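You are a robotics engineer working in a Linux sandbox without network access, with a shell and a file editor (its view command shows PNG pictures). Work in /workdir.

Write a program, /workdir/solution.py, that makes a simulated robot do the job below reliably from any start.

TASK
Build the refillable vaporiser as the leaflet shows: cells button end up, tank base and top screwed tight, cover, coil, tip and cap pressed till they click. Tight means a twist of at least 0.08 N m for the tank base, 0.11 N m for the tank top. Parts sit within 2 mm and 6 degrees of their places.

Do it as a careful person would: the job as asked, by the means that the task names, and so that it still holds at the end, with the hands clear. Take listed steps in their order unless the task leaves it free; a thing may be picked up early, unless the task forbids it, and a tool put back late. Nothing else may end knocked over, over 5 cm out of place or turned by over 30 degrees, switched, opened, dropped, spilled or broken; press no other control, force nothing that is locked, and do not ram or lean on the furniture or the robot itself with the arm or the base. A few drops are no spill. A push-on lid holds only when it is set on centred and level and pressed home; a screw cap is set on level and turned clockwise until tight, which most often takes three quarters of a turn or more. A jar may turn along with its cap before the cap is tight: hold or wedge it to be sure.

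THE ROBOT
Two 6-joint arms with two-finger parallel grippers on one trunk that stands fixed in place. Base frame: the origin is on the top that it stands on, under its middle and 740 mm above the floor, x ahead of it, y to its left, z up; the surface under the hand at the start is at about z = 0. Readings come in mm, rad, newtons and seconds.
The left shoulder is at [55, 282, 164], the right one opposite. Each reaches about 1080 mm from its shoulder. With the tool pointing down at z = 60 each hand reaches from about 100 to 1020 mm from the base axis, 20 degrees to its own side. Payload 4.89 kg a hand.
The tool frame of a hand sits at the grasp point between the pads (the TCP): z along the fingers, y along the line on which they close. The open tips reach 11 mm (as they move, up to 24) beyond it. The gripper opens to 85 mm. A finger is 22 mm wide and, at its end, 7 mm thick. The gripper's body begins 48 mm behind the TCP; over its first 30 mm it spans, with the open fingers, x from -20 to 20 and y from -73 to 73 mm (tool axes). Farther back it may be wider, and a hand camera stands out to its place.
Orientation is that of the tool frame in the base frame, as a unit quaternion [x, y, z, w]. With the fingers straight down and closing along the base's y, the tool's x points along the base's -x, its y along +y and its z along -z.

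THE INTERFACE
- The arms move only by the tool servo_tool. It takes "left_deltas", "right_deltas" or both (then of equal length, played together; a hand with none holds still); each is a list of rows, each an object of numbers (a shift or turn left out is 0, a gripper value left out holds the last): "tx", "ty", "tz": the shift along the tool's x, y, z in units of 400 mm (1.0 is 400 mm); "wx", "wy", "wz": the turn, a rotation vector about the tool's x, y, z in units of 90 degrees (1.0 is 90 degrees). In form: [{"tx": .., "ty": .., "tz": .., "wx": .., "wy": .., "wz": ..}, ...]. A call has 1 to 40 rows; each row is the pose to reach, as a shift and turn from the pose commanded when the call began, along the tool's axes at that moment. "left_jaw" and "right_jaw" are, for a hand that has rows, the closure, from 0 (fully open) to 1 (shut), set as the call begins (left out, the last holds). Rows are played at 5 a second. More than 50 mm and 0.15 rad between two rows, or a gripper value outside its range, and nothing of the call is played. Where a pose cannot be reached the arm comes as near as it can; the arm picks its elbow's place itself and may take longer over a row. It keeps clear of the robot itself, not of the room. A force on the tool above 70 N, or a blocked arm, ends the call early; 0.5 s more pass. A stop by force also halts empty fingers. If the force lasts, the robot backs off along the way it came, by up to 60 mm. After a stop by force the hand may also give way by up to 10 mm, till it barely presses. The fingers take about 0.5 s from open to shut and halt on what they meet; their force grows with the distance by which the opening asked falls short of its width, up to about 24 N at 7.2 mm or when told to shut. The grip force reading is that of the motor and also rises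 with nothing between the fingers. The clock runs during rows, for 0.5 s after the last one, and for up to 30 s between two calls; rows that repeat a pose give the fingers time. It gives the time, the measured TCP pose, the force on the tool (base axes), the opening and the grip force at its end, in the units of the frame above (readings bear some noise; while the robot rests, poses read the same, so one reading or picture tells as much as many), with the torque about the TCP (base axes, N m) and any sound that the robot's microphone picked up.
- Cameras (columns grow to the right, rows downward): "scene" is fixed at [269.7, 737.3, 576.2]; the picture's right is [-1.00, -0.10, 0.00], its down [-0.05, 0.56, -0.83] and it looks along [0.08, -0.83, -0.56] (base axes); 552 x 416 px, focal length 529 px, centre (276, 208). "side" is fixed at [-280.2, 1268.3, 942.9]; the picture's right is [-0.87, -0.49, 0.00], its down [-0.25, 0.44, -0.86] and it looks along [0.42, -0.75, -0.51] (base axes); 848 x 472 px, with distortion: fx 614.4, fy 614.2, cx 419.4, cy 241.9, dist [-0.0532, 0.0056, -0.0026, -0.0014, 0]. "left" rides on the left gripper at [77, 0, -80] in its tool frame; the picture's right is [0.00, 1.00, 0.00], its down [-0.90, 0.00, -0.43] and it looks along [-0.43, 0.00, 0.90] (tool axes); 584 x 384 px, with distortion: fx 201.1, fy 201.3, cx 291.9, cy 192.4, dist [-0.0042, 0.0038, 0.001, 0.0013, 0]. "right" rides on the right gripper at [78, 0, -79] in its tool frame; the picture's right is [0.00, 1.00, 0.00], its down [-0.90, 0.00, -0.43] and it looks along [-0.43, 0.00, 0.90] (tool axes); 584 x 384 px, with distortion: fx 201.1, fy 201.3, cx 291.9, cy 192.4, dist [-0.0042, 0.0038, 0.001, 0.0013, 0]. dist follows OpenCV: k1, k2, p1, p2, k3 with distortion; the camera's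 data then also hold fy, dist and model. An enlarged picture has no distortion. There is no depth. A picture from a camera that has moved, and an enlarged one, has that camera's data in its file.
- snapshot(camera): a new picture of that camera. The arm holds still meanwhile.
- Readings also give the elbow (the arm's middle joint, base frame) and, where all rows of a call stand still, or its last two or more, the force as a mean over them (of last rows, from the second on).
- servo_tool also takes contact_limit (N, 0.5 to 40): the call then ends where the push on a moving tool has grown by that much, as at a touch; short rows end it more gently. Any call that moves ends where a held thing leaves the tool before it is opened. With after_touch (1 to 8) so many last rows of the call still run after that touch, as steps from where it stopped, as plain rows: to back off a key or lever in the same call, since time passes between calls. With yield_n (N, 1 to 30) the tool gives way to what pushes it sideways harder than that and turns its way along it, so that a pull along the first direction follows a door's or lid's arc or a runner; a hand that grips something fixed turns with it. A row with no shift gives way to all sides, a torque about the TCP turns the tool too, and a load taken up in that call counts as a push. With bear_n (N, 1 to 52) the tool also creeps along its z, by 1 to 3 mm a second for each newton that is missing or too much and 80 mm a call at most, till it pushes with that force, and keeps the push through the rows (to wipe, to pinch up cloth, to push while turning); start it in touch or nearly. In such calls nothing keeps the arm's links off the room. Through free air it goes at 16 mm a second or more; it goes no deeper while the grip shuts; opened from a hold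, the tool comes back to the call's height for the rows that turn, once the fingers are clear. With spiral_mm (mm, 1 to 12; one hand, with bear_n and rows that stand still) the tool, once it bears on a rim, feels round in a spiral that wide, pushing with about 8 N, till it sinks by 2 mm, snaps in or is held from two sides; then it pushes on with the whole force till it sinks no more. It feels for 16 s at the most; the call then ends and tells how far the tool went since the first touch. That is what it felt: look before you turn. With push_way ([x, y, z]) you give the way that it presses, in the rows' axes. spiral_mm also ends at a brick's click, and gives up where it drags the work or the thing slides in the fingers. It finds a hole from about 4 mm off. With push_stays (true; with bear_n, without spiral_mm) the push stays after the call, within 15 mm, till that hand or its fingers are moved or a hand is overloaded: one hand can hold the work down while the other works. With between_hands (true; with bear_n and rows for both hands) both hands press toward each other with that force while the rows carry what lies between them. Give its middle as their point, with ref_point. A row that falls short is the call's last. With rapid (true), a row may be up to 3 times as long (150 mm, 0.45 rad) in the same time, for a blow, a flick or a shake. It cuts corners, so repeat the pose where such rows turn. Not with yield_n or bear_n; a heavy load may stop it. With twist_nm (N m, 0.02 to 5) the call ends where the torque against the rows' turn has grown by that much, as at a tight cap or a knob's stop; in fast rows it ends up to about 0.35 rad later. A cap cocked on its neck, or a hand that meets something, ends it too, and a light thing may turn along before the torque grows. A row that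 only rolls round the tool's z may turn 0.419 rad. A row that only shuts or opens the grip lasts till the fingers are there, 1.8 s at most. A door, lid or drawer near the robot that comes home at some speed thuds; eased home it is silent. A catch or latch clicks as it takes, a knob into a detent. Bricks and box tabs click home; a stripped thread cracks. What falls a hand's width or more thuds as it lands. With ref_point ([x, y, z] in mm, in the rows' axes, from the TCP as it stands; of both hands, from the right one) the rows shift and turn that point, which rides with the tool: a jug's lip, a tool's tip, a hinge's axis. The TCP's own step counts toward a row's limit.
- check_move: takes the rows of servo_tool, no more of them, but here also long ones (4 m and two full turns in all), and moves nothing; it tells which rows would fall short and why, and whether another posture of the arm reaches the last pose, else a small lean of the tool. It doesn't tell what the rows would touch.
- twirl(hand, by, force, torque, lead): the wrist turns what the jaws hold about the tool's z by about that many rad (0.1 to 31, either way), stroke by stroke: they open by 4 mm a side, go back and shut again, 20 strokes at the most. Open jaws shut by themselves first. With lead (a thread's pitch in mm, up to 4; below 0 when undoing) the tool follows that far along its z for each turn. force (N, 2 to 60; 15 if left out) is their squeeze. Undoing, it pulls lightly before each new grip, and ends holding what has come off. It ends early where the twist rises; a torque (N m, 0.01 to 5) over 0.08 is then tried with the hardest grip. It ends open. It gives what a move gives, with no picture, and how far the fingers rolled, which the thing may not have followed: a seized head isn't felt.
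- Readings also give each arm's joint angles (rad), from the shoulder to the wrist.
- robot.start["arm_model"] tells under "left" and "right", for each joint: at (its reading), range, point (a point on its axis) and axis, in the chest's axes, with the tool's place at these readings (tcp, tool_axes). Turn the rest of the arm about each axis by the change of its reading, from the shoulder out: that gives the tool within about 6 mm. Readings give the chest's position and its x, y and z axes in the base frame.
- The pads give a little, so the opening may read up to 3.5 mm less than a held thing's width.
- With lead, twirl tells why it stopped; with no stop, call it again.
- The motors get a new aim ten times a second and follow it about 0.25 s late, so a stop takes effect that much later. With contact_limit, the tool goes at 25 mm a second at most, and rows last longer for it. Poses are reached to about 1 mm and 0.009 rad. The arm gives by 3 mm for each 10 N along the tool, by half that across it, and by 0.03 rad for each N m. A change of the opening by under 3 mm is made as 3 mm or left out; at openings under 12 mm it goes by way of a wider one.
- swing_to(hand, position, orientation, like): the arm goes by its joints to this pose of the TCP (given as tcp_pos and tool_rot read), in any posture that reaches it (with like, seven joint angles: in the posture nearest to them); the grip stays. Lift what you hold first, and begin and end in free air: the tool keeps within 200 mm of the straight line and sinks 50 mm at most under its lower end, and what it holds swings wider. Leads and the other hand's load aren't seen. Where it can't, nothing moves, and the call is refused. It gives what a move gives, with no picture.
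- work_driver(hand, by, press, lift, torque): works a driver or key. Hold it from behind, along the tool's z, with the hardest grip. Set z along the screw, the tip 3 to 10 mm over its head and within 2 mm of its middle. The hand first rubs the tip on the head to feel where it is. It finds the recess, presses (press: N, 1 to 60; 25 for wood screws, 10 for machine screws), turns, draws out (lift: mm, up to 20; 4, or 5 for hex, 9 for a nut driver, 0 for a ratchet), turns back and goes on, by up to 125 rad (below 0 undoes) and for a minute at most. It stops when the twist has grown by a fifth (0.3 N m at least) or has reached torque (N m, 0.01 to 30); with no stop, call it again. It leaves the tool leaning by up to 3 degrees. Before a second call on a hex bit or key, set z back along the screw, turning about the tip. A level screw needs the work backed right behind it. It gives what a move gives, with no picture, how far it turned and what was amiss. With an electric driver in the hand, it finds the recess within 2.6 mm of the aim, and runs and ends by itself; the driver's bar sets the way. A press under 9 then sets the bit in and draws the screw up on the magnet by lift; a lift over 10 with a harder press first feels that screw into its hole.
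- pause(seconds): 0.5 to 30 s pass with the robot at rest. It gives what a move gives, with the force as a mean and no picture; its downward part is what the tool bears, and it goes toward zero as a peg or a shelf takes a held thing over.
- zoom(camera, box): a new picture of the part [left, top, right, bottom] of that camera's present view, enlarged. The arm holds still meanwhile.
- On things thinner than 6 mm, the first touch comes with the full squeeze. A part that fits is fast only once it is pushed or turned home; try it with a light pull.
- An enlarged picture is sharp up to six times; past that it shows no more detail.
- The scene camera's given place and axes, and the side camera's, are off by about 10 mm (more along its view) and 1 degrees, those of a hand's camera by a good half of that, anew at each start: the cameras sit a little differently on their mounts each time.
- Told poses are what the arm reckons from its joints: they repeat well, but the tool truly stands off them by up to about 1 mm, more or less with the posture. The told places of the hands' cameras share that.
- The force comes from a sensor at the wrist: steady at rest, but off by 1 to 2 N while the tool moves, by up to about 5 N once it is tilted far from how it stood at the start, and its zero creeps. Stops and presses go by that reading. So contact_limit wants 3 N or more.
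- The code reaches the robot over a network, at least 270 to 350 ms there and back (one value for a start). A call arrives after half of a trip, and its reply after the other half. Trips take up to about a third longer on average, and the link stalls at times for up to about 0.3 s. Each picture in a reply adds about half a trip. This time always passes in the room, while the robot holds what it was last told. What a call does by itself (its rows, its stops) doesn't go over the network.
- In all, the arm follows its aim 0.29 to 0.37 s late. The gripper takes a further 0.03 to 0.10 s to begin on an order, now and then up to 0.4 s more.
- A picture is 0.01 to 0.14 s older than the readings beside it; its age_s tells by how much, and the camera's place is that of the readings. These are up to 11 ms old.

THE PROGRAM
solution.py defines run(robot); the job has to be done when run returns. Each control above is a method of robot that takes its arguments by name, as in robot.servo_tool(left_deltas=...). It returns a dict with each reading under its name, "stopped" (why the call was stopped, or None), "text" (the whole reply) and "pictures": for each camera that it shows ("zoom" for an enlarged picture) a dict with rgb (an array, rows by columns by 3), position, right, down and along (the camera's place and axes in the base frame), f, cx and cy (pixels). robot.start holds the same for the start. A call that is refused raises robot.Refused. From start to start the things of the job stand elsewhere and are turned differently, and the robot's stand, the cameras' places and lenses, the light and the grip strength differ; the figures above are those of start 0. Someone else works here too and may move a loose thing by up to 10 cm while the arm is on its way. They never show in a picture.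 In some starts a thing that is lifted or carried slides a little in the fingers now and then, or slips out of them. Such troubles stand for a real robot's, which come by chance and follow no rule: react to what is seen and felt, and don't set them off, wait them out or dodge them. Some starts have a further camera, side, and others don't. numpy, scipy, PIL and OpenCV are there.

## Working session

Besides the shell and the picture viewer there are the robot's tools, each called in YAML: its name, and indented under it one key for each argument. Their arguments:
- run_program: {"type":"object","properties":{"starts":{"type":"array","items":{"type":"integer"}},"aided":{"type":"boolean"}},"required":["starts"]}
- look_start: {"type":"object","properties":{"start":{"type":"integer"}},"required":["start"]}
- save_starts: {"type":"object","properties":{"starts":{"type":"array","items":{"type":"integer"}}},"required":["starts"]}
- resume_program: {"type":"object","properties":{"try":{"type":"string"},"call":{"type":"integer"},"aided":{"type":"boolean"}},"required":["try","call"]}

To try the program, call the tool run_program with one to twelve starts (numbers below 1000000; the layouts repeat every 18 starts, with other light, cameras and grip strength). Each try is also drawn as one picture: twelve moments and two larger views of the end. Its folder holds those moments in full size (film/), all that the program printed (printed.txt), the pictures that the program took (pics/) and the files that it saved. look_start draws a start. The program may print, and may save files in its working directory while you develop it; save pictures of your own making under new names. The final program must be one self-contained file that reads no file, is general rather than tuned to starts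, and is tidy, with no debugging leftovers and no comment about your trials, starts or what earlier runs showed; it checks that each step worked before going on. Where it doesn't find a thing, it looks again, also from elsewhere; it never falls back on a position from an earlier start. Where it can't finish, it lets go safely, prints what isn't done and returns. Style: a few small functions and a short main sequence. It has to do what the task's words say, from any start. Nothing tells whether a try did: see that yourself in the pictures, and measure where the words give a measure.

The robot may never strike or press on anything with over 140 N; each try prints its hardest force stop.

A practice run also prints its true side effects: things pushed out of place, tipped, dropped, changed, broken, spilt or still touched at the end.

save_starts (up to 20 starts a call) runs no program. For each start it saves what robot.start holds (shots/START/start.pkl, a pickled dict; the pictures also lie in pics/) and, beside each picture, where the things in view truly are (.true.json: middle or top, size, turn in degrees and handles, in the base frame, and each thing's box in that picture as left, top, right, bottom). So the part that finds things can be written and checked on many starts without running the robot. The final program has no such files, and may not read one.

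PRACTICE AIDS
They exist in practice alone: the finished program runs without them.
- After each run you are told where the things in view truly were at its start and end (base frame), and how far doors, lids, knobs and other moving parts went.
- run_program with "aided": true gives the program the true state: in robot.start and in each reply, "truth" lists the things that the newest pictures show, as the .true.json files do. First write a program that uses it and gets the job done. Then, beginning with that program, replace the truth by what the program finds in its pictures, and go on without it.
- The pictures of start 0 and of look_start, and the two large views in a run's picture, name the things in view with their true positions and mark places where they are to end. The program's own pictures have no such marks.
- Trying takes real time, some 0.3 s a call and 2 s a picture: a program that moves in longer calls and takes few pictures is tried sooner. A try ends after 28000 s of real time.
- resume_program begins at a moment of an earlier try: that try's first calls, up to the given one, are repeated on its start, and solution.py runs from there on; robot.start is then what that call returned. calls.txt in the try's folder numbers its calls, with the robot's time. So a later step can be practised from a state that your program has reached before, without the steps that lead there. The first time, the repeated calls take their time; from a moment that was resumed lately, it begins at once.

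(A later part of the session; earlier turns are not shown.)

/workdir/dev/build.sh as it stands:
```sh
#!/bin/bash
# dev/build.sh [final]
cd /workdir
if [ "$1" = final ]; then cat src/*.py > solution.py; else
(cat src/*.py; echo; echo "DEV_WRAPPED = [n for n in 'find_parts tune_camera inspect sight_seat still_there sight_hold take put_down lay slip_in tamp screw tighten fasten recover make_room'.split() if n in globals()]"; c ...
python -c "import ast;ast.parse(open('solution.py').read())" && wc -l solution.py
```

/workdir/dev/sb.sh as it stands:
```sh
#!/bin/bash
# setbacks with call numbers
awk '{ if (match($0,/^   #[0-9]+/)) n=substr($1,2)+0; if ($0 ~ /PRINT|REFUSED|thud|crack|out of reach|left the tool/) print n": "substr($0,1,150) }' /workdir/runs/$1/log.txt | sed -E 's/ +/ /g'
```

```bash
cd /workdir && dev/build.sh && cat src/70_looking.py src/60_planning.py
```

```text
1775 solution.py
# ------------------------------------------------------------- looking about

STATIONS = [(330, 370, -60, -10), (400, 240, -90, 0), (260, 150, -90, -20), (200, -10, 0, -20), (350, -210, 50, -20),
            (400, -220, -175, 0), (310, -70, -175, -20)]        # x, y, yaw and pitch of the tool over the bench
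SEARCH_ORDER = ("body", "first cell", "second cell", "seal ring", "air ring", "dust cap", "coil", "drip tip", "cover",
                "tank top", "tank base", "tube")                # the most striking first


def survey(hand):
    """Pictures of the whole bench, each time from a little elsewhere."""
    chance, views = np.random.default_rng(hand.bench.surveys), []
    for x, y, yaw, pitch in STATIONS + chance.uniform(-1, 1, (len(STATIONS), 4)) * (35, 35, 25, 0) * (hand.bench.surveys > 0):
        try:
            hand.travel(pose((x, y, 250), heading(yaw * DEG, pitch * DEG)), 85)
        except Setback:
            continue
        views += [hand.zoom(vec(*corner), .5) for corner in itertools.product((0, .5), repeat=2)]
    hand.bench.surveys += 1
    if len(views) < 12:
        raise Setback("too little of the bench can be seen")
    return views


def tune_camera(hand, views, ring):
    """Calibrates the hand's camera on a ring, which it looks at from all round."""
    hand.bench.tint = table_tint(views)
    chart_room(hand.bench, views)
    spots = likely_spots(hand.bench, views, ring, ring.colour)[:4]
    if not len(spots):
        raise Setback(f"the {ring.name} is not to be seen")
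    spot = max(spots, key=lambda spot: sum(identify([view], ring, [spot], 20)[0][1] for view in views))
    spot, chosen, close = carry(calibrate(hand, views, ring, spot)[0], ring.middle), [], []
    for pitch, slant, distance in ((0, 0, LOOKING_DISTANCE), (0, .5, LOOKING_DISTANCE), (0, 0, 320), (.35, .45, 230)):
        poses = [hand.viewpoint(spot, heading(yaw, pitch), distance, slant) for yaw in circle(18)]
        free = [T for T, gap in zip(poses, hand.room(poses, 85)) if gap > 15]
        chosen += free[len(chosen) // 3::len(free) // 3 + 1][:3]
    for T in sorted(chosen, key=lambda T: joints_for(T, hand.side)[5]):
        hand.travel(T)
        close.append(hand.picture(spot[None], 50))
    if calibrate(hand, views + close, ring, spot)[1] < 7:
        raise Setback("the pictures don't agree on how the camera sits")
    hand.tuned = True
    return close


def locate(bench, views, part):
    """The pose at which the views show a part best, or None."""
    signs = {"body": {"red": 3, "dark": 3}, "tube": {"glass": 10, "sheen": 6}}.get(part.name, {part.colour: 24})
    spots = np.vstack([likely_spots(bench, views, part, colour)[:count] for colour, count in signs.items()])
    T, rating = identify(views, part, spots, 8 + part.size / 2)[0]
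    return T if rating > .06 else None


def find_parts(hand):
    """Looks the whole bench over for the body and the loose parts, and charts everything else."""
    bench = hand.bench
    loose = sorted((part for part in bench.parts if not part.laid), key=lambda part: SEARCH_ORDER.index(part.name))
    bench.level = max(80, bench.parts[0].height + 10)
    views = survey(hand)
    close = [] if hand.tuned else tune_camera(hand, views, next(part for part in loose if part.colour == "orange"))
    chart_room(bench, views)
    for part in bench.parts:
        part.place = None
    for part in loose:
        part.place = locate(bench, views, part)
    chart_clutter(bench, views + close)
    bench.level, bench.in_doubt, bench.parts[0].measured = 0, False, False


def measure(views, part, point):
    """The pose of a part that close views show near a point, or None."""
    found = [(0.015, None)]
    for T, rating in identify(views, part, [point], 13)[:8]:
        if rating > .05:
            free_turn = .1 * (not part.round or T[2, 2] ** 2 < .99)
            fitted, borne = fit(views, part, T, vec(3, 3, 1.5, 0, 0, free_turn))
            found.append((borne ** 2 * rating, shifted(fitted, (T - fitted)[2, 3] * Z)))
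    return max(found, key=lambda pair: pair[0])[1]


def inspect(hand, part, yaw):
    """Measures from close by where a part is and how it rests."""
    hand.bench.rebuild([part])
    point, views = carry(part.place, part.middle), []
    for T in lookouts(hand, carry(part.place, part.middle * (1 + (part.height > 70))), yaw):
        hand.travel(T, LOOKING_OPENING)
        views.append(hand.picture(point[None], part.size + 14))
    part.place = measure(views, part, point)
    if part.place is None:
        part.mistaken.append(point)
        raise Setback(f"the {part.name} is not where it was seen")


def still_there(hand, part):
    """Whether a new picture shows a part where it was measured: by its edges alone, or by a search round about."""
    view = hand.picture(part.outposts(part.place), 12)
    is_body = part is hand.bench.parts[0]
    T, borne = fit([view], part, part.place, vec(2, 2, 0, 0, 0, 0), view.camera)
    if borne < .42:
        T, rating = search([view], part, part.place, 8, by_colour=not is_body, axes=view.camera[:3, :2].T)
        if rating < (.35 if is_body else .05):
            return False
    return norm((T - part.place)[:3, 3]) < 3


def seen_off(hand, part, T):
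    """How far from a pose a new picture shows a part's colours; endless where it doesn't show them."""
    view = hand.picture(part.outposts(T), 12)
    found, rating = search([view], part, T, 8, axes=view.camera[:3, :2].T)
    return norm((found - T)[:3, 3]) if rating > .05 else np.inf


def sight_seat(hand, body, part):
    """Measures the body's top from over a part's seat. Returns the tool's pose at that seat."""
    seat = seat_pose(hand, body, part)
    top = carry(body.place, vec(*part.seat[:2], body.height))
    hand.travel(hand.viewpoint(top, seat[:3, :3], LOOKING_DISTANCE), None if hand.grasp else LOOKING_OPENING)
    view = hand.picture(carry(body.place, vec((-30, 0, 70), (STACK, 0, body.height))), 25)
    T = search([view], body, body.place, 5, .06, by_colour=False)[0]
    T = fit([view], body, T, vec(3, 3, 0, 0, 0, .05), lowest=55)[0]
    T, borne = fit([view], body, T, vec(2, 2, 0, 0, 0, .002), lowest=body.height - 22)
    if borne < .45:
        body.place = None
        raise Setback("the body is not where it was")
    seat, body.place = T @ inv(body.place) @ seat, T
    return seat


def sight_hold(hand, part, hold):
    """How a part near the given pose in the tool's frame seems to sit there. It can only have sunk and swung."""
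    T, hinge, pivot = hand.tool @ hold, hand.tool[:3, 1], carry(inv(hold), (fingertip(hand.opening) - 6) * Z)
    view = hand.picture(part.outposts(T), 10)
    poses = np.array([shifted(turned(T, swing * hinge, carry(T, pivot)), -drop * Z)
                      for drop in np.arange(-2, 10, .5) for swing in np.linspace(-.15, .15, 9)])
    sunk = poses[Sight(view, part, T).rate_edges(poses, 1).argmax()]
    frame = pose(axes=turn((yaw_of(hinge) - np.pi / 2) * Z))
    near, far = (fit([view], part, guess, vec(.1, 1, 1.5, 0, .02, 0), frame, pivot=pivot) for guess in (T, sunk))
    return inv(hand.tool) @ (far[0] if far[1] > 1.25 * near[1] else near[0])


# ------------------------------------------------------------------ planning

PITCHES = vec(-70, -55, -40, -20, 0, 20, 35) * DEG
LEEWAY = 12         # by how much the jaws open wider than a part


@dataclass
class Grasp:
    """A way to take a part."""
    part: Part
    tool: np.ndarray            # the tool's pose where it takes the part
    width: float
    pitch: float = 0            # of the tool, where it sets the part down
    gain: float = 0             # by how much the part stands more upright then
    for_building: bool = False
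    hold: np.ndarray = None     # the part's pose in the tool's frame
    bias: np.ndarray = None     # from the hold as the camera makes it out to the true one

    def __post_init__(self):
        self.hold = inv(self.tool) @ self.part.place
        self.opening = self.width + LEEWAY
        self.squashed = self.part.flat > 0 and self.part.place[2, 3] < self.part.post / 2
        if self.squashed:
            self.width = self.part.flat


def raised_over(T, opening, height):
    """The tool's pose, drawn back and raised till the pads clear a height."""
    T = shifted(T, -40 * T[:3, 2] * (1, 1, 0))
    return shifted(T, max(height + 18 - carry(T, pad_spheres(opening)[:, :3])[:, 2].min(), 20) * Z)


def room_to_descend(hand, poses, opening, height, load=None):
    """For each of the tool's poses, the least gap on the way down to it from over a height."""
    ways = [(T, (T + (above := raised_over(T, opening, height))) / 2, above) for T in poses]
    return hand.room([T for way in ways for T in way], opening, load).reshape(-1, 3).min(1)


def handiness(hand, poses, gaps):
    """Rates poses by their room, and a little by how near they are to the arm's posture."""
    moves = [abs(joints_for(T, hand.side, limited=False) - hand.joints).max() for T in poses]
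    return np.minimum(gaps, 18) + 0.1 * gaps - vec(*moves)


def upright_grasp(hand, part, least):
    """The best way to take a part as it is built in, or None."""
    poses = [part.place @ pose(part.gripped_at(), heading(yaw)) for yaw in circle(24 if part.round else 2)]
    poses = [T for T in poses if T[2, 2] < -.9 and abs(T[2, 1]) < .1]
    if poses:
        gaps = room_to_descend(hand, poses, part.width + LEEWAY, part.top())
        if gaps.max() >= least:
            best = poses[np.argmax(handiness(hand, poses, gaps) - 99 * (gaps < least))]
            return Grasp(part, best, part.width, for_building=True)
    return None


def sides(part):
    """The headings and widths at which the jaws can close on a part as it rests."""
    axes, widths = part.place[:3, :3].T, np.ptp(part.skin, axis=0)
    faces = [(yaw_of(axes[k]) + np.pi / 2 + half, widths[k]) for k in range(2 * part.round, 3) for half in circle(2)
             if abs(axes[k, 2]) < .1 and widths[k] < 70]
    flanks = circle(16) if abs(axes[2, 2]) > .99 else yaw_of(axes[2]) + circle(2)
    return faces + [(yaw, widths[0]) for yaw in flanks if part.round]


def firmest_hold(part, width, taken, left):
    """The pose in the fingers at which the pads cover most of a part's girth, and yet stay off the bench
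    where it is taken and where it is left. These two are the tool's axes there."""
    axes, tip = taken.T @ part.place[:3, :3], fingertip(width)
    girth = part.girth() @ axes.T
    places = vec(*itertools.product(range(-30, 31), [0], range(-35, 35))) + tip * Z - axes @ part.middle
    points = places[:, None] + girth
    covered = ramp(np.minimum(10.5 - abs(points[..., 0]), tip - points[..., 2]), 0, 2.5) * (points[..., 2] > tip - 25)
    corners = vec((-8, 0, tip - 4), (8, 0, tip - 4))
    heights = np.min([(corners @ R[2]).min() - 3 - places @ R[2] - (part.skin @ (R[2] @ axes)).min() for R in (taken, left)], 0)
    lever = norm(places + axes @ part.middle - (tip - 6) * Z, axis=1)
    firmness = np.minimum(covered.sum(1), 14) + 0.5 * np.minimum(heights, 3) - 0.1 * lever - 99 * (heights < .8)
    hold = pose(places[firmness.argmax()], axes)
    free = gap_between(hand_spheres(width)[:4], np.c_[part.outposts(hold), np.zeros(40)]) > 0
    return hold if free and heights[firmness.argmax()] >= .8 and covered[firmness.argmax()].sum() > .3 * min(len(girth), 12) else None


def shifting_grasps(hand, part, least, skew=0.0):
    """Ways to take a part and set it down as upright as can be, best first. Jaws that come askew turn it as they shut."""
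    options = []
    for (yaw, width), pitch in itertools.product(sides(part), PITCHES):
        ahead, aside, up = turn(-yaw * Z) @ part.place[:3, 2]
        lean = np.arctan2(ahead, up) if abs(aside) < .5 else 2.0
        goals = {lean} if abs(aside) > .5 or skew else {lean, 0} if abs(lean) < 2.5 else {lean, np.pi / 2, -np.pi / 2}
        for goal in goals:
            last = pitch + (lean - goal + np.pi) % (2 * np.pi) - np.pi
            if PITCHES[0] - .02 < last < PITCHES[-1] + .02:
                options.append((yaw, width, pitch, last, abs(lean) - abs(goal)))
    found = []
    for yaw, width, pitch, last, gain in options:
        if (hold := firmest_hold(part, width, heading(yaw, pitch), heading(yaw, last))) is not None:
            T = turned(part.place @ inv(hold), skew * Z, carry(part.place, part.middle))
            if (gap := room_to_descend(hand, [T], width + LEEWAY, part.top())[0]) >= least:
                found.append((min(gap, 12) + 30 * gain - 6 * max(abs(pitch), abs(last)), Grasp(part, T, width, last, gain)))
    return [grasp for _, grasp in sorted(found, key=lambda pair: -pair[0])]


def free_spots(bench, part):
    """Places in the middle of the bench with room round them, best first."""
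    spots, body = grid(20), bench.parts[0]
    room = np.minimum(bench.tree.query(spots + 5 * Z)[0], distance_to([body], spots) - 40 * (part is not body))
    handy = (bench.holds(spots + 90 * X) & (spots[..., 0] > 130) & (abs(spots[..., 1] - 20) < 290)
             & (norm(spots, axis=2) > 190) & (norm(spots - SHOULDER * (1, -1, 0), axis=2) > 320))
    merit = np.minimum(room, 75 + part.size) - 0.08 * norm(spots - (300, 60, 0), axis=2) - 999 * ~handy
    merit -= 25 * sum(norm(spots - (*spot[:2], 0), axis=2) < 30 for spot in part.landings)
    merit += 15 * (merit == ndimage.maximum_filter(merit, 3))
    return spots.reshape(-1, 3)[np.argsort(-merit, None)[:40]]


def leads_on(hand, part, place, least):
    """Whether the work could go on with the part at this place."""
    if part is hand.bench.parts[0]:
        return workable(hand, place, least)
    moved = copy.copy(part)
    moved.place = place
    if place[2, 2] > .9:
        return upright_grasp(hand, moved, least) is not None
    righting = [grasp for grasp in shifting_grasps(hand, moved, least) if grasp.gain > .3 and grasp.pitch > PITCHES[0] + .02]
    return any(landing(hand, grasp) is not None for grasp in righting[:1])


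def landing(hand, grasp):
    """The tool's pose in which to set a part down on a free spot, or None."""
    part, hold = grasp.part, grasp.hold
    for least, spot in itertools.product((10, 4), free_spots(hand.bench, part)):
        poses = [part.resting(spot, heading(yaw, grasp.pitch) @ hold[:3, :3]) @ inv(hold) for yaw in circle(16)]
        gaps = room_to_descend(hand, poses, grasp.opening, 2 * part.size, part.outposts(hold))
        for k in np.argsort(-handiness(hand, poses, gaps)):
            if gaps[k] >= least and leads_on(hand, part, poses[k] @ hold, least):
                return poses[k]
    return None


def choose_grasp(hand, part, checked=True):
    """The way to take a part: for building it in if there is room, else for shifting it first."""
    def within_reach(grasp):
        hand.bench.rebuild()
        verdict = not checked or hand.may_go(raised_over(grasp.tool, grasp.opening, part.top()), grasp.tool, grasp.opening)
        hand.bench.rebuild([part])
        return verdict
    hand.bench.rebuild([part])
    for least, skew in ((4, 0), (1, 0), (-3, 0), (-3, .28), (-3, -.28)):
        grasp = part is not hand.bench.parts[0] and upright_grasp(hand, part, least - 4 * (part.flat > 0))
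        if grasp and within_reach(grasp):
            return grasp
        for grasp in shifting_grasps(hand, part, least, skew)[:12]:
            if within_reach(grasp) and landing(hand, grasp) is not None:
                return grasp
    part.place = None
    raise Setback(f"there is no way to take the {part.name}")


def seat_poses(body_place, part, yaws):
    return [body_place @ pose(part.seat + part.gripped_at(), heading(yaw)) for yaw in yaws]


def seat_room(hand, poses):
    """For poses of the tool at a seat, the least gap there and where the camera looks down on that seat."""
    lookouts = [hand.viewpoint(T[:3, 3], T[:3, :3], LOOKING_DISTANCE) for T in poses]
    return np.minimum(hand.room(poses, 45), hand.room(lookouts, 45))


def free_roll(hand, T):
    """The range of turns about its own z, from this pose, through which the tool is free."""
    turns = np.arange(-60, 61) * 0.1
    joints = joints_for(T, hand.side, limited=False) - hand.side * turns[:, None] * np.eye(6)[5]
    blocked = turns[(abs(joints[:, 5]) > JOINT_HIGH[5] - .1) | (hand.gaps(joints, 45, touching=True) < 6)]
    return blocked[blocked < 0].max(initial=-6) + .1, blocked[blocked > 0].min(initial=6) - .1


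def workable(hand, body_place, least):
    """Whether the hand can build all the remaining parts into a body that stands there."""
    for part in hand.bench.parts[1:]:
        poses = seat_poses(body_place, part, circle(part.headings))
        free = [T for T, gap in zip(poses, seat_room(hand, poses)) if gap >= least]
        if not any(not part.twist or np.ptp(free_roll(hand, T)) > 2 for T in free):
            return False
    return True


def seat_pose(hand, body, part):
    """The tool's best pose for bringing a part to its seat; for a screw, at the start of a long free turn."""
    hand.bench.rebuild([body, part])
    poses = seat_poses(body.place, part, circle(part.headings))
    gaps = seat_room(hand, poses)
    merit = handiness(hand, poses, gaps)
    for k in np.flatnonzero((gaps > 6) & (part.twist > 0)):
        merit[k] += 8 * min(free_roll(hand, poses[k])[1], 4)
    return poses[merit.argmax()]


def lookouts(hand, point, wanted_yaw):
    """Two poses from which to measure what lies at a point: as straight from above as there is room for, and from aslant."""
    ways = vec(*itertools.product(wanted_yaw + circle(24), vec(0, -25, 20, -45, 35) * DEG, (0, .25, .5)))
    poses = [hand.viewpoint(point, heading(yaw, pitch), LOOKING_DISTANCE, slant) for yaw, pitch, slant in ways]
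    rays = unit(vec(*[(T @ hand.mount)[:3, 3] for T in poses]) - point)
    sightlines = np.dstack([point + rays[:, None] * np.linspace(45, 180, 8)[:, None], np.full((len(rays), 8), 8.0)])
    unseen = np.minimum(hand.bench.gap(sightlines), gap_between(sightlines, np.vstack([STAND, hand.other.spheres()]))) < 0
    gaps = hand.room(poses, LOOKING_OPENING)
    merit = np.minimum(gaps, 14) - 999 * (gaps < 4) - 60 * unseen - 10 * abs(ways[:, 1])
    first = np.argmax(merit - 60 * np.arccos(rays[:, 2]) + 4 * np.cos(ways[:, 0] - wanted_yaw))
    apart = np.arccos(np.clip(rays @ rays[first], -1, 1))
    second = np.argmax(merit - 60 * abs(apart - .5) - 20 * np.arccos(rays[:, 2]) + 6 * np.cos(ways[:, 0] - ways[first, 0]))
    if gaps[first] < 4:
        raise Setback(f"the {hand.name} hand finds no place to look from")
    return poses[first], poses[second]
```

run_program:
  starts: [3,6,8,13]
  aided: true

```text
start 3: the program ran to its end; ended at 2446 s after 1195 calls; force stops 0; side effects: none; picture: runs/038_start3/film.png
truly, at the start (base frame, mm): vaporiser body middle [365.0, -15.0, 38.0], turned -148.0 degrees; battery cell middle [468.0, 135.0, 33.0], turned 92.0 degrees; battery cell middle [371.0, -109.0, 33.0], turned 137.0 degrees; air ring middle [334.0, -179.0, 17.0], turned -90.0 degrees; seal ring middle [334.0, -231.0, 16.0], turned -90.0 degrees; tank tube middle [323.0, -371.0, 13.0], turned -66.0 degrees; cell cover middle [289.0, 217.0, 8.0], turned -134.0 degrees; tank base middle [304.0, 138.0, 15.0], turned -164.0 degrees; heating coil middle [166.0, -203.0, 6.0], turned 15.0 degrees; tank top middle [479.0, 81.0, 12.0], turned 163.0 degrees; drip tip middle [234.0, -217.0, 8.0], turned 50.0 degrees; dust cap middle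 [285.0, -34.0, 7.0], turned 38.0 degrees; leaflet middle [608.0, 565.0, 133.0], turned -90.0 degrees; dosing plunger middle [384.0, 394.0, 63.0], turned -90.0 degrees; dosing plunger middle [384.0, 350.0, 63.0], turned -90.0 degrees; dosing plunger middle [384.0, 306.0, 63.0], turned -90.0 degrees
truly, at the end (base frame, mm): vaporiser body middle [369.0, -20.0, 38.0], turned -157.0 degrees; battery cell middle [395.0, -8.0, 39.0], turned 71.0 degrees; battery cell middle [373.0, -18.0, 39.0], turned 94.0 degrees; air ring middle [346.0, -30.0, 89.0], turned 172.0 degrees; seal ring middle [346.0, -29.0, 100.0], turned -150.0 degrees; tank tube middle [323.0, -371.0, 13.0], turned -66.0 degrees; cell cover middle [384.0, -13.0, 68.0], turned -156.0 degrees; tank base middle [346.0, -30.0, 87.0], turned -155.0 degrees; heating coil middle [346.0, -30.0, 106.0], turned 93.0 degrees; tank top middle [479.0, 81.0, 12.0], turned 163.0 degrees; drip tip middle [234.0, -217.0, 8.0], turned 50.0 degrees; dust cap middle [285.0, -34.0, 7.0], turned 38.0 degrees; leaflet middle [618.0, 29.0, 133.0], turned -92.0 degrees; dosing plunger middle [384.0, 306.0, 63.0], turned -90.0 degrees
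Setback: the left arm fell short: stopped in row 6 (left hand): the held thing left the tool; the commanded pose is now the measured one
Setback: the cover has moved
Setback: the coil has slipped out
Setback: the seal ring is not home
Setback: the seal ring is not home
Setback: the seal ring is not home
Setback: the seal ring is not home
Setback: the seal ring is not home
Setback: the seal ring is not home
Setback: the body is not where it was
Setback: the body is not where it was
Setback: the body is not where it was
Setback: the body is not where it was
Setback: the body is not where it was
Not done: seal ring, tube, tank top, drip tip, dust cap

start 6: the program ran to its end; ended at 1428 s after 693 calls; force stops 0; side effects: none; picture: runs/038_start6/film.png
truly, at the start (base frame, mm): vaporiser body middle [375.0, -109.0, 38.0], turned 126.0 degrees; battery cell middle [392.0, 53.0, 33.0], turned -155.0 degrees; battery cell middle [247.0, 39.0, 33.0], turned 138.0 degrees; air ring middle [284.0, -179.0, 17.0], turned -90.0 degrees; seal ring middle [284.0, -231.0, 16.0], turned -90.0 degrees; tank tube middle [257.0, 115.0, 13.0], turned -103.0 degrees; cell cover middle [169.0, 149.0, 8.0], turned 77.0 degrees; tank base middle [75.0, -222.0, 15.0], turned -87.0 degrees; heating coil middle [209.0, -139.0, 6.0], turned -84.0 degrees; tank top middle [351.0, 4.0, 12.0], turned 111.0 degrees; drip tip middle [212.0, -99.0, 8.0], turned -180.0 degrees; dust cap middle [166.0, -228.0, 7.0], turned 143.0 degrees; leaflet middle [555.0, 71.0, 133.0], turned -93.0 degrees; dosing plunger middle [334.0, 306.0, 63.0], turned -90.0 degrees; dosing plunger middle [334.0, 350.0, 63.0], turned -90.0 degrees; dosing plunger middle [334.0, 394.0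, 63.0], turned -90.0 degrees
truly, at the end (base frame, mm): vaporiser body middle [478.0, -221.0, 38.0], turned 110.0 degrees; battery cell middle [480.0, -225.0, 39.0], turned -137.0 degrees; battery cell middle [488.0, -247.0, 39.0], turned -172.0 degrees; air ring middle [284.0, -179.0, 17.0], turned -90.0 degrees; seal ring middle [284.0, -231.0, 16.0], turned -90.0 degrees; tank tube middle [257.0, 115.0, 13.0], turned -103.0 degrees; cell cover middle [484.0, -236.0, 68.0], turned 110.0 degrees; tank base middle [470.0, -197.0, 87.0], turned 10.0 degrees; heating coil middle [209.0, -139.0, 6.0], turned -84.0 degrees; tank top middle [351.0, 4.0, 12.0], turned 111.0 degrees; drip tip middle [212.0, -99.0, 8.0], turned -180.0 degrees; dust cap middle [166.0, -228.0, 7.0], turned 143.0 degrees; leaflet middle [555.0, 71.0, 133.0], turned -93.0 degrees
Setback: the tank base is not where it was seen
Setback: the tank base is not on its seat
Setback: the tank base is not where it was seen
Setback: there is no way to take the tank base
Setback: the tank base is not where it was seen
Setback: the tank base is not where it was seen
Setback: the tank base is not where it was seen
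Setback: the tank base is not where it was seen
Setback: the tank base is not where it was seen
Setback: there is no way to take the tank base
Not done: tank base, air ring, coil, seal ring, tube, tank top, drip tip, dust cap

start 8: the program ran to its end; ended at 1180 s after 586 calls; force stops 0; side effects: none; picture: runs/038_start8/film.png
truly, at the start (base frame, mm): vaporiser body middle [186.0, 156.0, 38.0], turned 126.0 degrees; battery cell middle [338.0, 213.0, 33.0], turned -79.0 degrees; battery cell middle [98.0, 59.0, 33.0], turned 161.0 degrees; air ring middle [234.0, -79.0, 17.0], turned -90.0 degrees; seal ring middle [234.0, -131.0, 16.0], turned -90.0 degrees; tank tube middle [247.0, 336.0, 13.0], turned 142.0 degrees; cell cover middle [189.0, 36.0, 8.0], turned -138.0 degrees; tank base middle [148.0, -43.0, 15.0], turned -57.0 degrees; heating coil middle [48.0, 114.0, 6.0], turned -63.0 degrees; tank top middle [126.0, -107.0, 12.0], turned 49.0 degrees; drip tip middle [198.0, -214.0, 8.0], turned -9.0 degrees; dust cap middle [424.0, -186.0, 7.0], turned 96.0 degrees; leaflet middle [508.0, 87.0, 133.0], turned -95.0 degrees; dosing plunger middle [284.0, 406.0, 63.0], turned -90.0 degrees; dosing plunger middle [284.0, 450.0, 63.0], turned -90.0 degrees; leaflet middle [508.0, 665.0, 133.0], turned -90.0 degrees
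truly, at the end (base frame, mm): vaporiser body middle [192.0, 155.0, 38.0], turned 135.0 degrees; battery cell middle [195.0, 152.0, 39.0], turned -56.0 degrees; battery cell middle [212.0, 135.0, 39.0], turned -141.0 degrees; air ring middle [174.0, 173.0, 89.0], turned -45.0 degrees; seal ring middle [174.0, 173.0, 95.0], turned -29.0 degrees; tank tube middle [174.0, 173.0, 110.0], turned 165.0 degrees; cell cover middle [203.0, 144.0, 68.0], turned -45.0 degrees; tank base middle [174.0, 173.0, 87.0], turned -28.0 degrees; tank top middle [174.0, 173.0, 123.0], turned 65.0 degrees; drip tip middle [174.0, 173.0, 140.0], turned 4.0 degrees; dust cap middle [174.0, 173.0, 147.0], turned 38.0 degrees; dosing plunger middle [284.0, 406.0, 63.0], turned -90.0 degrees; thumb nut middle [194.0, 415.0, 9.0], turned -90.0 degrees; dosing plunger middle [284.0, 450.0, 63.0], turned -90.0 degrees; leaflet middle [508.0, 87.0, 133.0], turned -95.0 degrees; dosing plunger middle [284.0, 494.0, 63.0], turned -90.0 degrees
Setback: the coil has moved
The vaporiser is built.

start 13: the program ran to its end; ended at 2373 s after 1272 calls; force stops 0; side effects: none; picture: runs/038_start13/film.png
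truly, at the start (base frame, mm): vaporiser body middle [146.0, 162.0, 38.0], turned -122.0 degrees; battery cell middle [324.0, 183.0, 33.0], turned -22.0 degrees; battery cell middle [230.0, 37.0, 33.0], turned 166.0 degrees; air ring middle [234.0, -129.0, 17.0], turned -90.0 degrees; seal ring middle [234.0, -181.0, 16.0], turned -90.0 degrees; tank tube middle [67.0, -92.0, 13.0], turned -34.0 degrees; cell cover middle [341.0, 278.0, 8.0], turned -141.0 degrees; tank base middle [144.0, -321.0, 15.0], turned -63.0 degrees; heating coil middle [206.0, -48.0, 6.0], turned -129.0 degrees; tank top middle [284.0, -45.0, 12.0], turned -86.0 degrees; drip tip middle [173.0, 44.0, 8.0], turned 41.0 degrees; dust cap middle [131.0, 57.0, 7.0], turned -89.0 degrees; leaflet middle [505.0, 41.0, 133.0], turned -90.0 degrees; dosing plunger middle [284.0, 356.0, 63.0], turned -90.0 degrees; dosing plunger middle [284.0, 400.0, 63.0], turned -90.0 degrees; dosing plunger middle [284.0, 444.0, 63.0], turned -90.0 degrees
truly, at the end (base frame, mm): vaporiser body middle [147.0, 160.0, 38.0], turned -127.0 degrees; battery cell middle [164.0, 182.0, 39.0], turned 17.0 degrees; battery cell middle [150.0, 163.0, 39.0], turned -172.0 degrees; air ring middle [132.0, 139.0, 89.0], turned -113.0 degrees; seal ring middle [133.0, 142.0, 101.0], turned -43.0 degrees; tank tube middle [67.0, -92.0, 13.0], turned -34.0 degrees; cell cover middle [157.0, 173.0, 68.0], turned -126.0 degrees; tank base middle [132.0, 139.0, 87.0], turned -48.0 degrees; heating coil middle [132.0, 139.0, 106.0], turned -55.0 degrees; tank top middle [284.0, -45.0, 12.0], turned -86.0 degrees; drip tip middle [173.0, 44.0, 8.0], turned 41.0 degrees; dust cap middle [131.0, 57.0, 7.0], turned -89.0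 degrees; leaflet middle [505.0, 41.0, 133.0], turned -90.0 degrees
Setback: the seal ring is not on its seat
Setback: the seal ring is not where it was seen
Setback: there is no way to take the seal ring
Not done: seal ring, tube, tank top, drip tip, dust cap
```

```bash
cd /workdir && cat dev/show.sh && dev/sb.sh 038_start3 && echo && dev/sb.sh 038_start13 && echo && dev/sb.sh 038_start6; grep -n "TAKE seal\|LAY\|FASTEN" runs/038_start3/log.txt | head -40
```

```text
#!/bin/bash
# dev/show.sh RUN FROM TO : condensed log between call numbers
awk -v a=$2 -v b=$3 '{ if (match($0,/^   #[0-9]+/)) n=substr($1,2)+0; if (n>=a && n<=b) print }' /workdir/runs/$1/log.txt | grep -v -E '^(SIGHT_HOLD|CHECK_HOLD|SIGHT_SEAT|FASTEN|LAY)|^STILL' | sed -E 's/\(left hand\).*asked.*//; s/ cpu [0-9]+//; s/ z\[0.0, 0.0, 1.0\]//; s/ +/ /g; s/stopped in row [0-9]+ \(left hand\)://; s/ Tz -?0.0[0-4]?( |$)/ /' | cut -c1-170
110: #110 t217 l9 p 370.4 -31.4 211.4 F 0.2 0 0.3 Tz 0.0 w 8.8 0.0 heard: thud | stopped in row 6 the held thing left the tool
110: PRINT Setback: the left arm fell short: stopped in row 6 (left hand): the held thing left the tool; the commanded pose is now the measured one
187: PRINT Setback: the cover has moved
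415: #415 t857 l4 p 240 79 65.9 F -0.8 0.5 0.2 Tz -0.02 w 3.2 0.1 stopped in row 4 the held thing left the tool
415: PRINT Setback: the coil has slipped out
583: PRINT Setback: the seal ring is not home
626: PRINT Setback: the seal ring is not home
708: PRINT Setback: the seal ring is not home
790: PRINT Setback: the seal ring is not home
872: PRINT Setback: the seal ring is not home
944: #944 t1963 l14 p 344.8 -28.7 132.8 F -0.9 -0.1 0.4 Tz -0.02 w 25.2 0.0 stopped in row 4 the held thing left the tool
954: PRINT Setback: the seal ring is not home
995: PRINT Setback: the body is not where it was
1036: PRINT Setback: the body is not where it was
1077: PRINT Setback: the body is not where it was
1118: PRINT Setback: the body is not where it was
1159: PRINT Setback: the body is not where it was
1191: PRINT Not done: seal ring, tube, tank top, drip tip, dust cap

378: PRINT Setback: the seal ring is not on its seat
599: PRINT Setback: the seal ring is not where it was seen
921: PRINT Setback: there is no way to take the seal ring
1268: PRINT Not done: seal ring, tube, tank top, drip tip, dust cap

179: PRINT Setback: the tank base is not where it was seen
285: PRINT Setback: the tank base is not on its seat
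331: PRINT Setback: the tank base is not where it was seen
373: PRINT Setback: there is no way to take the tank base
420: PRINT Setback: the tank base is not where it was seen
467: PRINT Setback: the tank base is not where it was seen
514: PRINT Setback: the tank base is not where it was seen
561: PRINT Setback: the tank base is not where it was seen
608: PRINT Setback: the tank base is not where it was seen
650: PRINT Setback: there is no way to take the tank base
693: PRINT Not done: tank base, air ring, coil, seal ring, tube, tank top, drip tip, dust cap
71:LAY body first cell cpu 56
82:FASTEN body first cell cpu 57
119:LAY body second cell cpu 59
174:LAY body second cell cpu 98
185:FASTEN body second cell cpu 99
303:LAY body cover cpu 150
315:FASTEN body cover cpu 150
353:LAY body tank base cpu 156
366:FASTEN body tank base cpu 157
429:LAY body air ring cpu 165
440:FASTEN body air ring cpu 166
611:LAY body coil cpu 251
624:FASTEN body coil cpu 252
664:LAY body seal ring cpu 255
682:FASTEN body seal ring cpu 256
721:FASTEN body seal ring cpu 256
789:FASTEN body seal ring cpu 288
857:FASTEN body seal ring cpu 319
925:FASTEN body seal ring cpu 352
993:FASTEN body seal ring cpu 383
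1061:FASTEN body seal ring cpu 410
1087:FASTEN body seal ring cpu 439
1113:FASTEN body seal ring cpu 472
1139:FASTEN body seal ring cpu 500
1165:FASTEN body seal ring cpu 529
```

```bash
cd /workdir && cat src/20_parts.py src/30_arm.py
```

```text
# --------------------------------------------------------------------- parts

class Turned:
    """A solid of revolution. Outside and bore are lists of (radius, height), from below upward."""

    def __init__(self, outside, bore=((0, 0),), at=(0, 0, 0), opaque=True):
        self.outside, self.bore, self.at, self.opaque = vec(*outside), vec(*bore), vec(*at), opaque

    def raised(self, shift):
        return Turned(self.outside, self.bore, self.at + shift, self.opaque)

    def contains(self, points):
        p = points - self.at
        r, z = np.hypot(p[..., 0], p[..., 1]), p[..., 2]
        outer = np.interp(z, self.outside[:, 1], self.outside[:, 0], left=0, right=0)
        return (r < outer) & (r >= np.interp(z, self.bore[:, 1], self.bore[:, 0]))

    def lines(self, eye):
        """Its circles, and its flanks as seen from the eye, as lists of points."""
        found = []
        for r, z in np.vstack([self.outside, self.bore]):
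            a = np.linspace(0, 2 * np.pi, int(6 * r) + 1)
            found.append(np.c_[r * np.cos(a), r * np.sin(a), np.full(len(a), z)])
        eye = eye - self.at
        for (r0, z0), (r1, z1) in zip(self.outside, self.outside[1:]):
            if z1 - z0 > 1.5 and r0 == r1 and r0 < norm(eye[:2]):
                for a in yaw_of(eye) + np.arccos(r0 / norm(eye[:2])) * vec(1, -1):
                    found.append(np.linspace(*(vec(r0 * np.cos(a), r0 * np.sin(a), z) for z in (z0, z1)), int(z1 - z0) + 1))
        return [line + self.at for line in found]

    def skin(self):
        heights = np.union1d(self.outside[:, 1], np.arange(self.outside[0, 1], self.outside[-1, 1], 3))
        rings = np.vstack([self.outside, np.c_[np.interp(heights, self.outside[:, 1], self.outside[:, 0]), heights]])
        return self.at + vec(*[(r * np.cos(a), r * np.sin(a), z) for r, z in rings for a in circle(24)])


class Block:
    """A box between two corners."""
    opaque = True

    def __init__(self, low, high):
        self.low, self.high = vec(*low), vec(*high)

    def raised(self, shift):
        return Block(self.low + shift, self.high + shift)

    def contains(self, points):
        return ((points > self.low) & (points < self.high)).all(-1)

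    def lines(self, eye):
        corners = np.unique(vec(*itertools.product(*zip(self.low, self.high))), axis=0)
        return [np.linspace(a, b, int(norm(a - b) / 1.5) + 2)
                for a, b in itertools.combinations(corners, 2) if (a != b).sum() == 1]

    def skin(self):
        grid = vec(*itertools.product(*(np.linspace(a, b, int((b - a) / 3) + 2) for a, b in zip(self.low, self.high))))
        return grid[~self.contains(grid)]


def ring(inner, outer, height, chamfer):
    return Turned([(outer - chamfer, 0), (outer, chamfer), (outer, height - chamfer), (outer - chamfer, height)],
                  [(inner + chamfer, 0), (inner, chamfer), (inner, height - chamfer), (inner + chamfer, height)])


class Mark:
    """The rim of a hole in a block: a circle, or a slot where it is stretched along x."""
    opaque = False

    def __init__(self, radius, at, stretch=0.0):
        self.radius, self.at, self.stretch = radius, vec(*at), stretch

    def raised(self, shift):
        return Mark(self.radius, self.at + shift, self.stretch)

    def contains(self, points):
        return np.zeros(points.shape[:-1], bool)

    def lines(self, eye):
        a = np.linspace(-np.pi / 2, np.pi / 2, int(3 * self.radius) + 1)
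        half = np.c_[self.stretch + self.radius * np.cos(a), self.radius * np.sin(a), 0 * a]
        half = np.vstack([half, np.linspace(half[-1], -half[0], int(2 * self.stretch) + 1)[1:]])
        return [self.at + half, self.at - half]

    def skin(self):
        return np.zeros((0, 3))


def outline(pieces, eye, screens=()):
    """The edge points of a shape that the eye can see, and their directions."""
    lines = [line for piece in pieces for line in piece.lines(eye) if len(line) > 1]
    points = np.vstack([(line[1:] + line[:-1]) / 2 for line in lines])
    ways = unit(np.vstack([np.diff(line, axis=0) for line in lines]))
    rays = points[:, None] + unit(eye - points)[:, None] * np.geomspace(0.5, 120, 34)[:, None]
    hidden = np.zeros(len(points), bool)
    for piece, into in [(piece, np.eye(4)) for piece in pieces] + list(screens):
        if piece.opaque:
            hidden |= piece.contains(carry(into, rays)).any(1)
    return points[~hidden], ways[~hidden]


@dataclass(eq=False)
class Part:
    """A part of the kit. Its frame lies at the middle of its foot, z up as it is built in."""
    name: str
    pieces: list
    colour: str
    seat: tuple = (0, 0, 0)         # where its foot ends, in the body's frame
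    width: float = 0                # between the pads
    grip: float = 0                 # height of the fingertips over its foot
    squeeze: float = 9              # by how much the jaws are asked to undercut the width
    slack: float = 3                # how far over its seat it may rest once it has entered
    tamp: float = 0                 # the jaws' opening for pressing it down
    clicks: bool = False
    twist: float = 0                # N m to screw it to
    tilts: tuple = (0, 90, 180)     # degrees, at which it can rest on the bench
    post: float = 0                 # height of the post that it is stored on
    flat: float = 0                 # the width to which the jaws squash it where no post keeps it round
    patches: tuple = ()             # (colour, block) where it has another colour
    place: np.ndarray = None        # its pose on the bench, once it is found
    measured: bool = False          # whether that pose is from a close look
    laid: bool = False              # whether it lies on its seat
    mistaken: list = field(default_factory=list)        # places where it seemed to be and wasn't
    landings: list = field(default_factory=list)        # places where it has been set down

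    def __post_init__(self):
        self.skin = np.vstack([piece.skin() for piece in self.pieces])
        self.height = self.skin[:, 2].max()
        self.middle = Z * self.height / 2
        self.size = norm(self.skin - self.middle, axis=1).max()
        self.round = not isinstance(self.pieces[0], Block)
        self.seat = vec(*self.seat)
        self.headings = 24 if self.seat[0] == STACK else 2      # at which the fingers can bring it to its seat
        self.silhouettes = {}

    def absorb(self, part):
        self.pieces = self.pieces + [piece.raised(part.seat) for piece in part.pieces]
        self.__post_init__()

    def contains(self, points):
        return np.any([piece.contains(points) for piece in self.pieces], 0)

    def gripped_at(self):
        return (self.grip + fingertip(self.width)) * Z

    def girth(self):
        """Points a millimetre apart on its axis, or on that of its first block, where it is widest."""
        first = self.pieces[0]
        if not self.round:
            return (first.low + first.high) * (.5, .5, 0) + np.arange(first.high[2])[:, None] * Z
        widest = first.outside[first.outside[:, 0] == first.outside[:, 0].max(), 1]
        return np.arange(widest.min(), widest.max() + .1)[:, None] * Z

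    def top(self):
        return carry(self.place, self.skin)[:, 2].max()

    def outposts(self, T):
        """A few points of its skin, at the pose T."""
        return carry(T, thinned(self.skin, 40))

    def resting(self, spot, axes, level=0.0):
        """Its pose with these axes and its middle over the spot."""
        T = pose(vec(*spot[:2], 0) - axes @ self.middle, axes)
        return shifted(T, (level - carry(T, self.skin)[:, 2].min()) * Z)

    def rests(self, spot):
        """The ways in which it may rest at a spot."""
        ways = [(0, 0, self.post)] * (self.post > 0)
        for tilt in self.tilts:
            count = 1 if self.round and tilt % 180 == 0 else 12 if self.size < 30 else 24
            ways += [(yaw, tilt * DEG, 0) for yaw in circle(count)]
        return [self.resting(spot, turn(yaw * Z) @ turn(tilt * (Y if self.round else X)), level) for yaw, tilt, level in ways]

    def looks(self, eye, main_colour):
        """For each colour that the eye should see on it, that colour's weight and points; and points just beside it."""
        yaw = yaw_of(eye)
        key = round(angle_between(eye - self.middle, Z), 1), 0 if self.round else round(yaw * 6) / 6, main_colour
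        if key not in self.silhouettes:
            self.silhouettes[key] = self.silhouette(turn(key[1] * Z) @ turn(key[0] * Y), main_colour)
        groups, beside = self.silhouettes[key]
        spin = turn((key[1] - yaw) * self.round * Z)
        return [(colour, weight, group @ spin) for colour, weight, group in groups], beside @ spin

    def silhouette(self, axes, main_colour):
        steps = np.linspace(-1.25, 1.25, 41) * self.size
        plane = steps[:, None, None] * axes[:, 0] + steps[:, None] * axes[:, 1]
        depths = np.linspace(-self.size, self.size, 60)[:, None]
        rays = self.middle + plane[:, :, None] + unit(plane - 260 * axes[:, 2])[:, :, None] * depths
        inside = self.contains(rays)
        hit = inside.any(2)
        points = rays[hit][np.arange(hit.sum()), inside[hit].argmax(1)]
        colours = np.full(len(points), main_colour, object)
        for colour, block in self.patches if main_colour == self.colour else ():
            colours[block.contains(points)] = colour
        groups = [(colour, np.sqrt(count), thinned(points[colours == colour], 40))
                  for colour in sorted(set(colours) - {None}) if (count := (colours == colour).sum()) > 3]
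        beside = ndimage.binary_dilation(hit, iterations=3) & ~ndimage.binary_dilation(hit, iterations=2)
        return groups, thinned(self.middle + plane[beside], 40)


def band(colour, low, high):
    return colour, Block((-50, -50, low), (50, 50, high))


BAYS, STACK = (-28.0, -4.5), 25.8


def make_kit():
    """The body, and the other parts in the leaflet's order."""
    body = [Block((-42, -16, 0), (9, 16, 60)), Block((9.6, -16, 0), (42, 16, 76)),
            Mark(11, (STACK, 0, 76)), Mark(5.1, (STACK, 0, 76))] + [Mark(10.5, (x, 0, 60)) for x in BAYS]
    cell = [Turned([(8.3, 0), (9, .7), (9, 53.5), (9, 59.5), (9, 63.2), (8.3, 64), (7, 64), (4, 64), (4, 65)])]
    cover = [Block((-25.4, -16, 0), (25.4, 16, 14.5)), Block((-24.5, -15.1, 15.4), (24.5, 15.1, 15.4)), Mark(11, (0, 0, 0), stretch=11.8)]
    base = [Turned([(2.4, 0), (3.1, .7), (3.1, 4.5), (15, 4.5), (15, 14), (14.5, 14.5), (12.5, 14.5), (12.5, 21.1), (11.4, 21.5),
                    (11.4, 29.6), (10.5, 30.5)], [(0, 19), (6.2, 19), (6.2, 29.4), (7.3, 30.5)])]
    coil = [Turned([(5.2, 0), (6, .8), (6, 3.3), (6, 4.3), (6, 7), (6, 26), (5.1, 27)], [(0, 20), (3.1, 20), (3.1, 27)])]
    tube = [Turned([(14, 0), (14, 26)], [(11.6, 0), (11.6, 26)], opaque=False)]
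    top = [Turned([(9, 0), (9, 8.5), (11.4, 8.5), (11.4, 12), (15, 12), (15, 23.4), (14.4, 24)],
                  [(7.2, 0), (6.2, 1), (6.2, 9), (0, 9), (0, 17), (5.2, 17), (5.2, 22.9), (6.3, 24)])]
    tip = [Turned([(4.3, 0), (5, .7), (5, 6), (7.5, 6), (7.5, 21.2), (6.7, 22)], [(2.6, 0), (2.6, 21.1), (3.5, 22)])]
    cap = [Turned([(10.25, 0), (10.25, 12.6), (8.8, 14)], [(7.8, 0), (7.8, 12), (0, 12)])]
    cells = [Part(name, cell, "green", (x, 0, 6.3), 18, 55, patches=[band("dark", 53.5, 59.5), band(None, 62, 66)])
             for name, x in zip(("first cell", "second cell"), BAYS)]
    return [
        Part("body", body, "dark", tilts=(0,), patches=[("red", Block((-50, -50, -1), (9, 50, 60))), band(None, 76.5, 200)]),
        *cells,
        Part("cover", cover, "dark", (-16.5, 0, 60), 32, 4, slack=4, clicks=True),
        Part("tank base", base, "grey", (STACK, 0, 71.5), 25, 15.5, slack=6, twist=.15, tilts=(0, 21, 90, 103, 180),
             patches=[band("yellow", -1, 4.4)]),
        Part("air ring", [ring(12.8, 15.3, 7, .5)], "yellow", (STACK, 0, 86), 30.6, 1.2, tamp=26.5, tilts=(0,), post=14),
        Part("coil", coil, "grey", (STACK, 0, 92), 12, 13, slack=4, clicks=True, patches=[band("yellow", -1, 7)]),
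        Part("seal ring", [ring(11.6, 14.4, 3.6, .9)], "orange", (STACK, 0, 93), 28.8, -.5, squeeze=1.5, slack=4,
             tamp=25.5, tilts=(0,), post=14, flat=15.8),
        Part("tube", tube, "glass", (STACK, 0, 96.6), 28, 12, tamp=20, tilts=(0, 90), patches=[band("table", -1, 25)]),
        Part("tank top", top, "dark", (STACK, 0, 111), 30, 13, slack=7, twist=.17, tilts=(0, 63, 90, 180)),
        Part("drip tip", tip, "grey", (STACK, 0, 129), 15, 9, slack=4, clicks=True),
        Part("dust cap", cap, "yellow", (STACK, 0, 140), 20.5, 3, squeeze=2.5, slack=6, clicks=True)]


# ------------------------------------------------------- the arms' geometry

SHOULDER = vec(60, -420, 164)
JOINT_LOW = vec(-2.9, -1.55, 0.25, -1.05, 0.35, -2.98)
JOINT_HIGH = vec(2.9, 1.85, 2.74, 4.65, 2.75, 2.98)
POLE = vec(*[(-0.25 * (z - 90), 0, z, 26) for z in range(110, 1000, 25)])        # spheres: x, y, z, radius
STAND = vec((0, 0, 15, 58), (0, 0, 55, 45), (60, -420, 0, 76), (60, 420, 0, 76), *POLE,
            *[(x, 0, 88, 30) for x in range(-110, 51, 20)])


def arm_spheres(joints, side):
    """For rows of joint angles: spheres (x, y, z, radius) that fill the arm, and the tool's poses."""
    pan, lift, elbow, wrist, bend, roll = (angle[:, None] for angle in np.atleast_2d(joints).T)
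    out, inward = np.cos(pan) * X + np.sin(pan) * Y, np.cos(pan) * Y - np.sin(pan) * X
    droop = lift + elbow - wrist
    link = np.cos(droop) * out - np.sin(droop) * Z
    along = np.sin(bend) * np.cross(inward, link) + np.cos(bend) * inward
    across = -np.cos(roll) * link - np.sin(roll) * np.cross(along, link)
    upper = 425 * (np.sin(lift) * out + np.cos(lift) * Z)
    fore = 392 * (np.sin(lift + elbow) * out + np.cos(lift + elbow) * Z)
    knee = SHOULDER + 7 * inward + upper
    hub = knee + fore + 127 * inward + 100 * link
    spheres = ([(SHOULDER + k * inward, 66) for k in (0, 70, 140)] + [(SHOULDER - 90 * Z + 0 * out, 64)]
               + [(SHOULDER + 138 * inward + k * upper, 56) for k in np.arange(1, 8) / 8]
               + [(knee + k * inward, 61) for k in (5, 70, 135)] + [(knee + k * fore, 45) for k in np.arange(1, 9) / 9]
               + [(knee + fore + k * inward, 47) for k in (-15, 35, 85, 130)] + [(hub - k * link, 47) for k in (50, 120)]
               + [(hub + k * along, 46) for k in (-15, 35, 85)])
    mirror = vec(1, -side, 1)
    tool = np.tile(np.eye(4), (len(out), 1, 1))
    tool[:, :3, 0], tool[:, :3, 2], tool[:, :3, 3] = across * mirror, along * mirror, (hub + 242 * along) * mirror
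    tool[:, :3, 1] = np.cross(tool[:, :3, 2], tool[:, :3, 0])
    return np.stack([np.c_[at * mirror, np.full(len(out), r)] for at, r in spheres], 1), tool


def joints_for(tool, side, limited=True):
    """The joint angles (elbow up) for a pose of the tool, or None."""
    mirror = vec(1, -side, 1)
    across, along = tool[:3, 0] * mirror, tool[:3, 2] * mirror
    hub = tool[:3, 3] * mirror - 242 * along - SHOULDER
    reach = np.sqrt(max(hub[0] ** 2 + hub[1] ** 2 - 134 ** 2, 0))
    pan = yaw_of(hub) - np.arctan2(134, reach)
    out, inward = vec(np.cos(pan), np.sin(pan), 0), vec(-np.sin(pan), np.cos(pan), 0)
    droop = np.arctan2(-along @ out, -along[2])
    link = np.cos(droop) * out - np.sin(droop) * Z
    far, high = reach - 100 * np.cos(droop), hub[2] + 100 * np.sin(droop)
    elbow = np.arccos(np.clip((far ** 2 + high ** 2 - 425 ** 2 - 392 ** 2) / (2 * 425 * 392), -1, 1))
    lift = np.arctan2(far, high) - np.arctan2(392 * np.sin(elbow), 425 + 392 * np.cos(elbow))
    roll = np.arctan2(-across @ np.cross(along, link), -across @ link)
    joints = vec(pan, lift, elbow, lift + elbow - droop, angle_between(along, inward), roll)
    return joints if not limited or (reach > 60 and (joints > JOINT_LOW).all() and (joints < JOINT_HIGH).all()) else None


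def fingertip(opening):
    """How far the fingertips reach beyond the grasp point."""
    return np.sqrt(57.5 ** 2 - (opening / 2 - 5.7) ** 2) - 33


def pad_spheres(opening):
    return vec(*[(x, side * (opening / 2 + 3.4), fingertip(opening) - back, 3.8)
                 for x in (-7.5, -2.5, 2.5, 7.5) for side in (-1, 1) for back in (3.5, 9, 15, 24, 33)])


def hand_spheres(opening):
    """Camera, palm and finger links, in the tool's frame."""
    y, z = opening / 2, fingertip(opening)
    half = ([(0, 25, -68, 24), (0, 54, -84, 22)] + [(x, y + 10, z - back, 6) for x in (-3, 3) for back in (19, 27, 35)]
            + [(0, y + 16 + k * (40 - y), z - 48 - k * (z + 16), 16) for k in (0, .33, .67, 1)]
            + [(x, y + 8, z - 52, 13) for x in (-8, 8)])
    return vec((83, 0, -92, 33), (50, 0, -125, 18), (0, 0, -120, 44), (0, 0, -88, 40),
               *half, *[(x, -y, z, r) for x, y, z, r in half])


def finger_blocks(opening):
    y, z = opening / 2, fingertip(opening)
    return [Block((-11.5, low, -60), (11.5, low + 12, z + .5)) for low in (y - .3, -y - 11.7)]


def spheres_at(tools, spheres):
    places = np.einsum("nij,kj->nki", tools[:, :3, :3], spheres[:, :3]) + tools[:, None, :3, 3]
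    return np.dstack([places, np.broadcast_to(spheres[:, 3], places.shape[:2])])


def gap_between(a, b):
    """The least gap between two sets of spheres, for each row."""
    return (norm(a[..., :, None, :3] - b[..., None, :, :3], axis=-1) - a[..., :, None, 3] - b[..., None, :, 3]).min((-1, -2))
```

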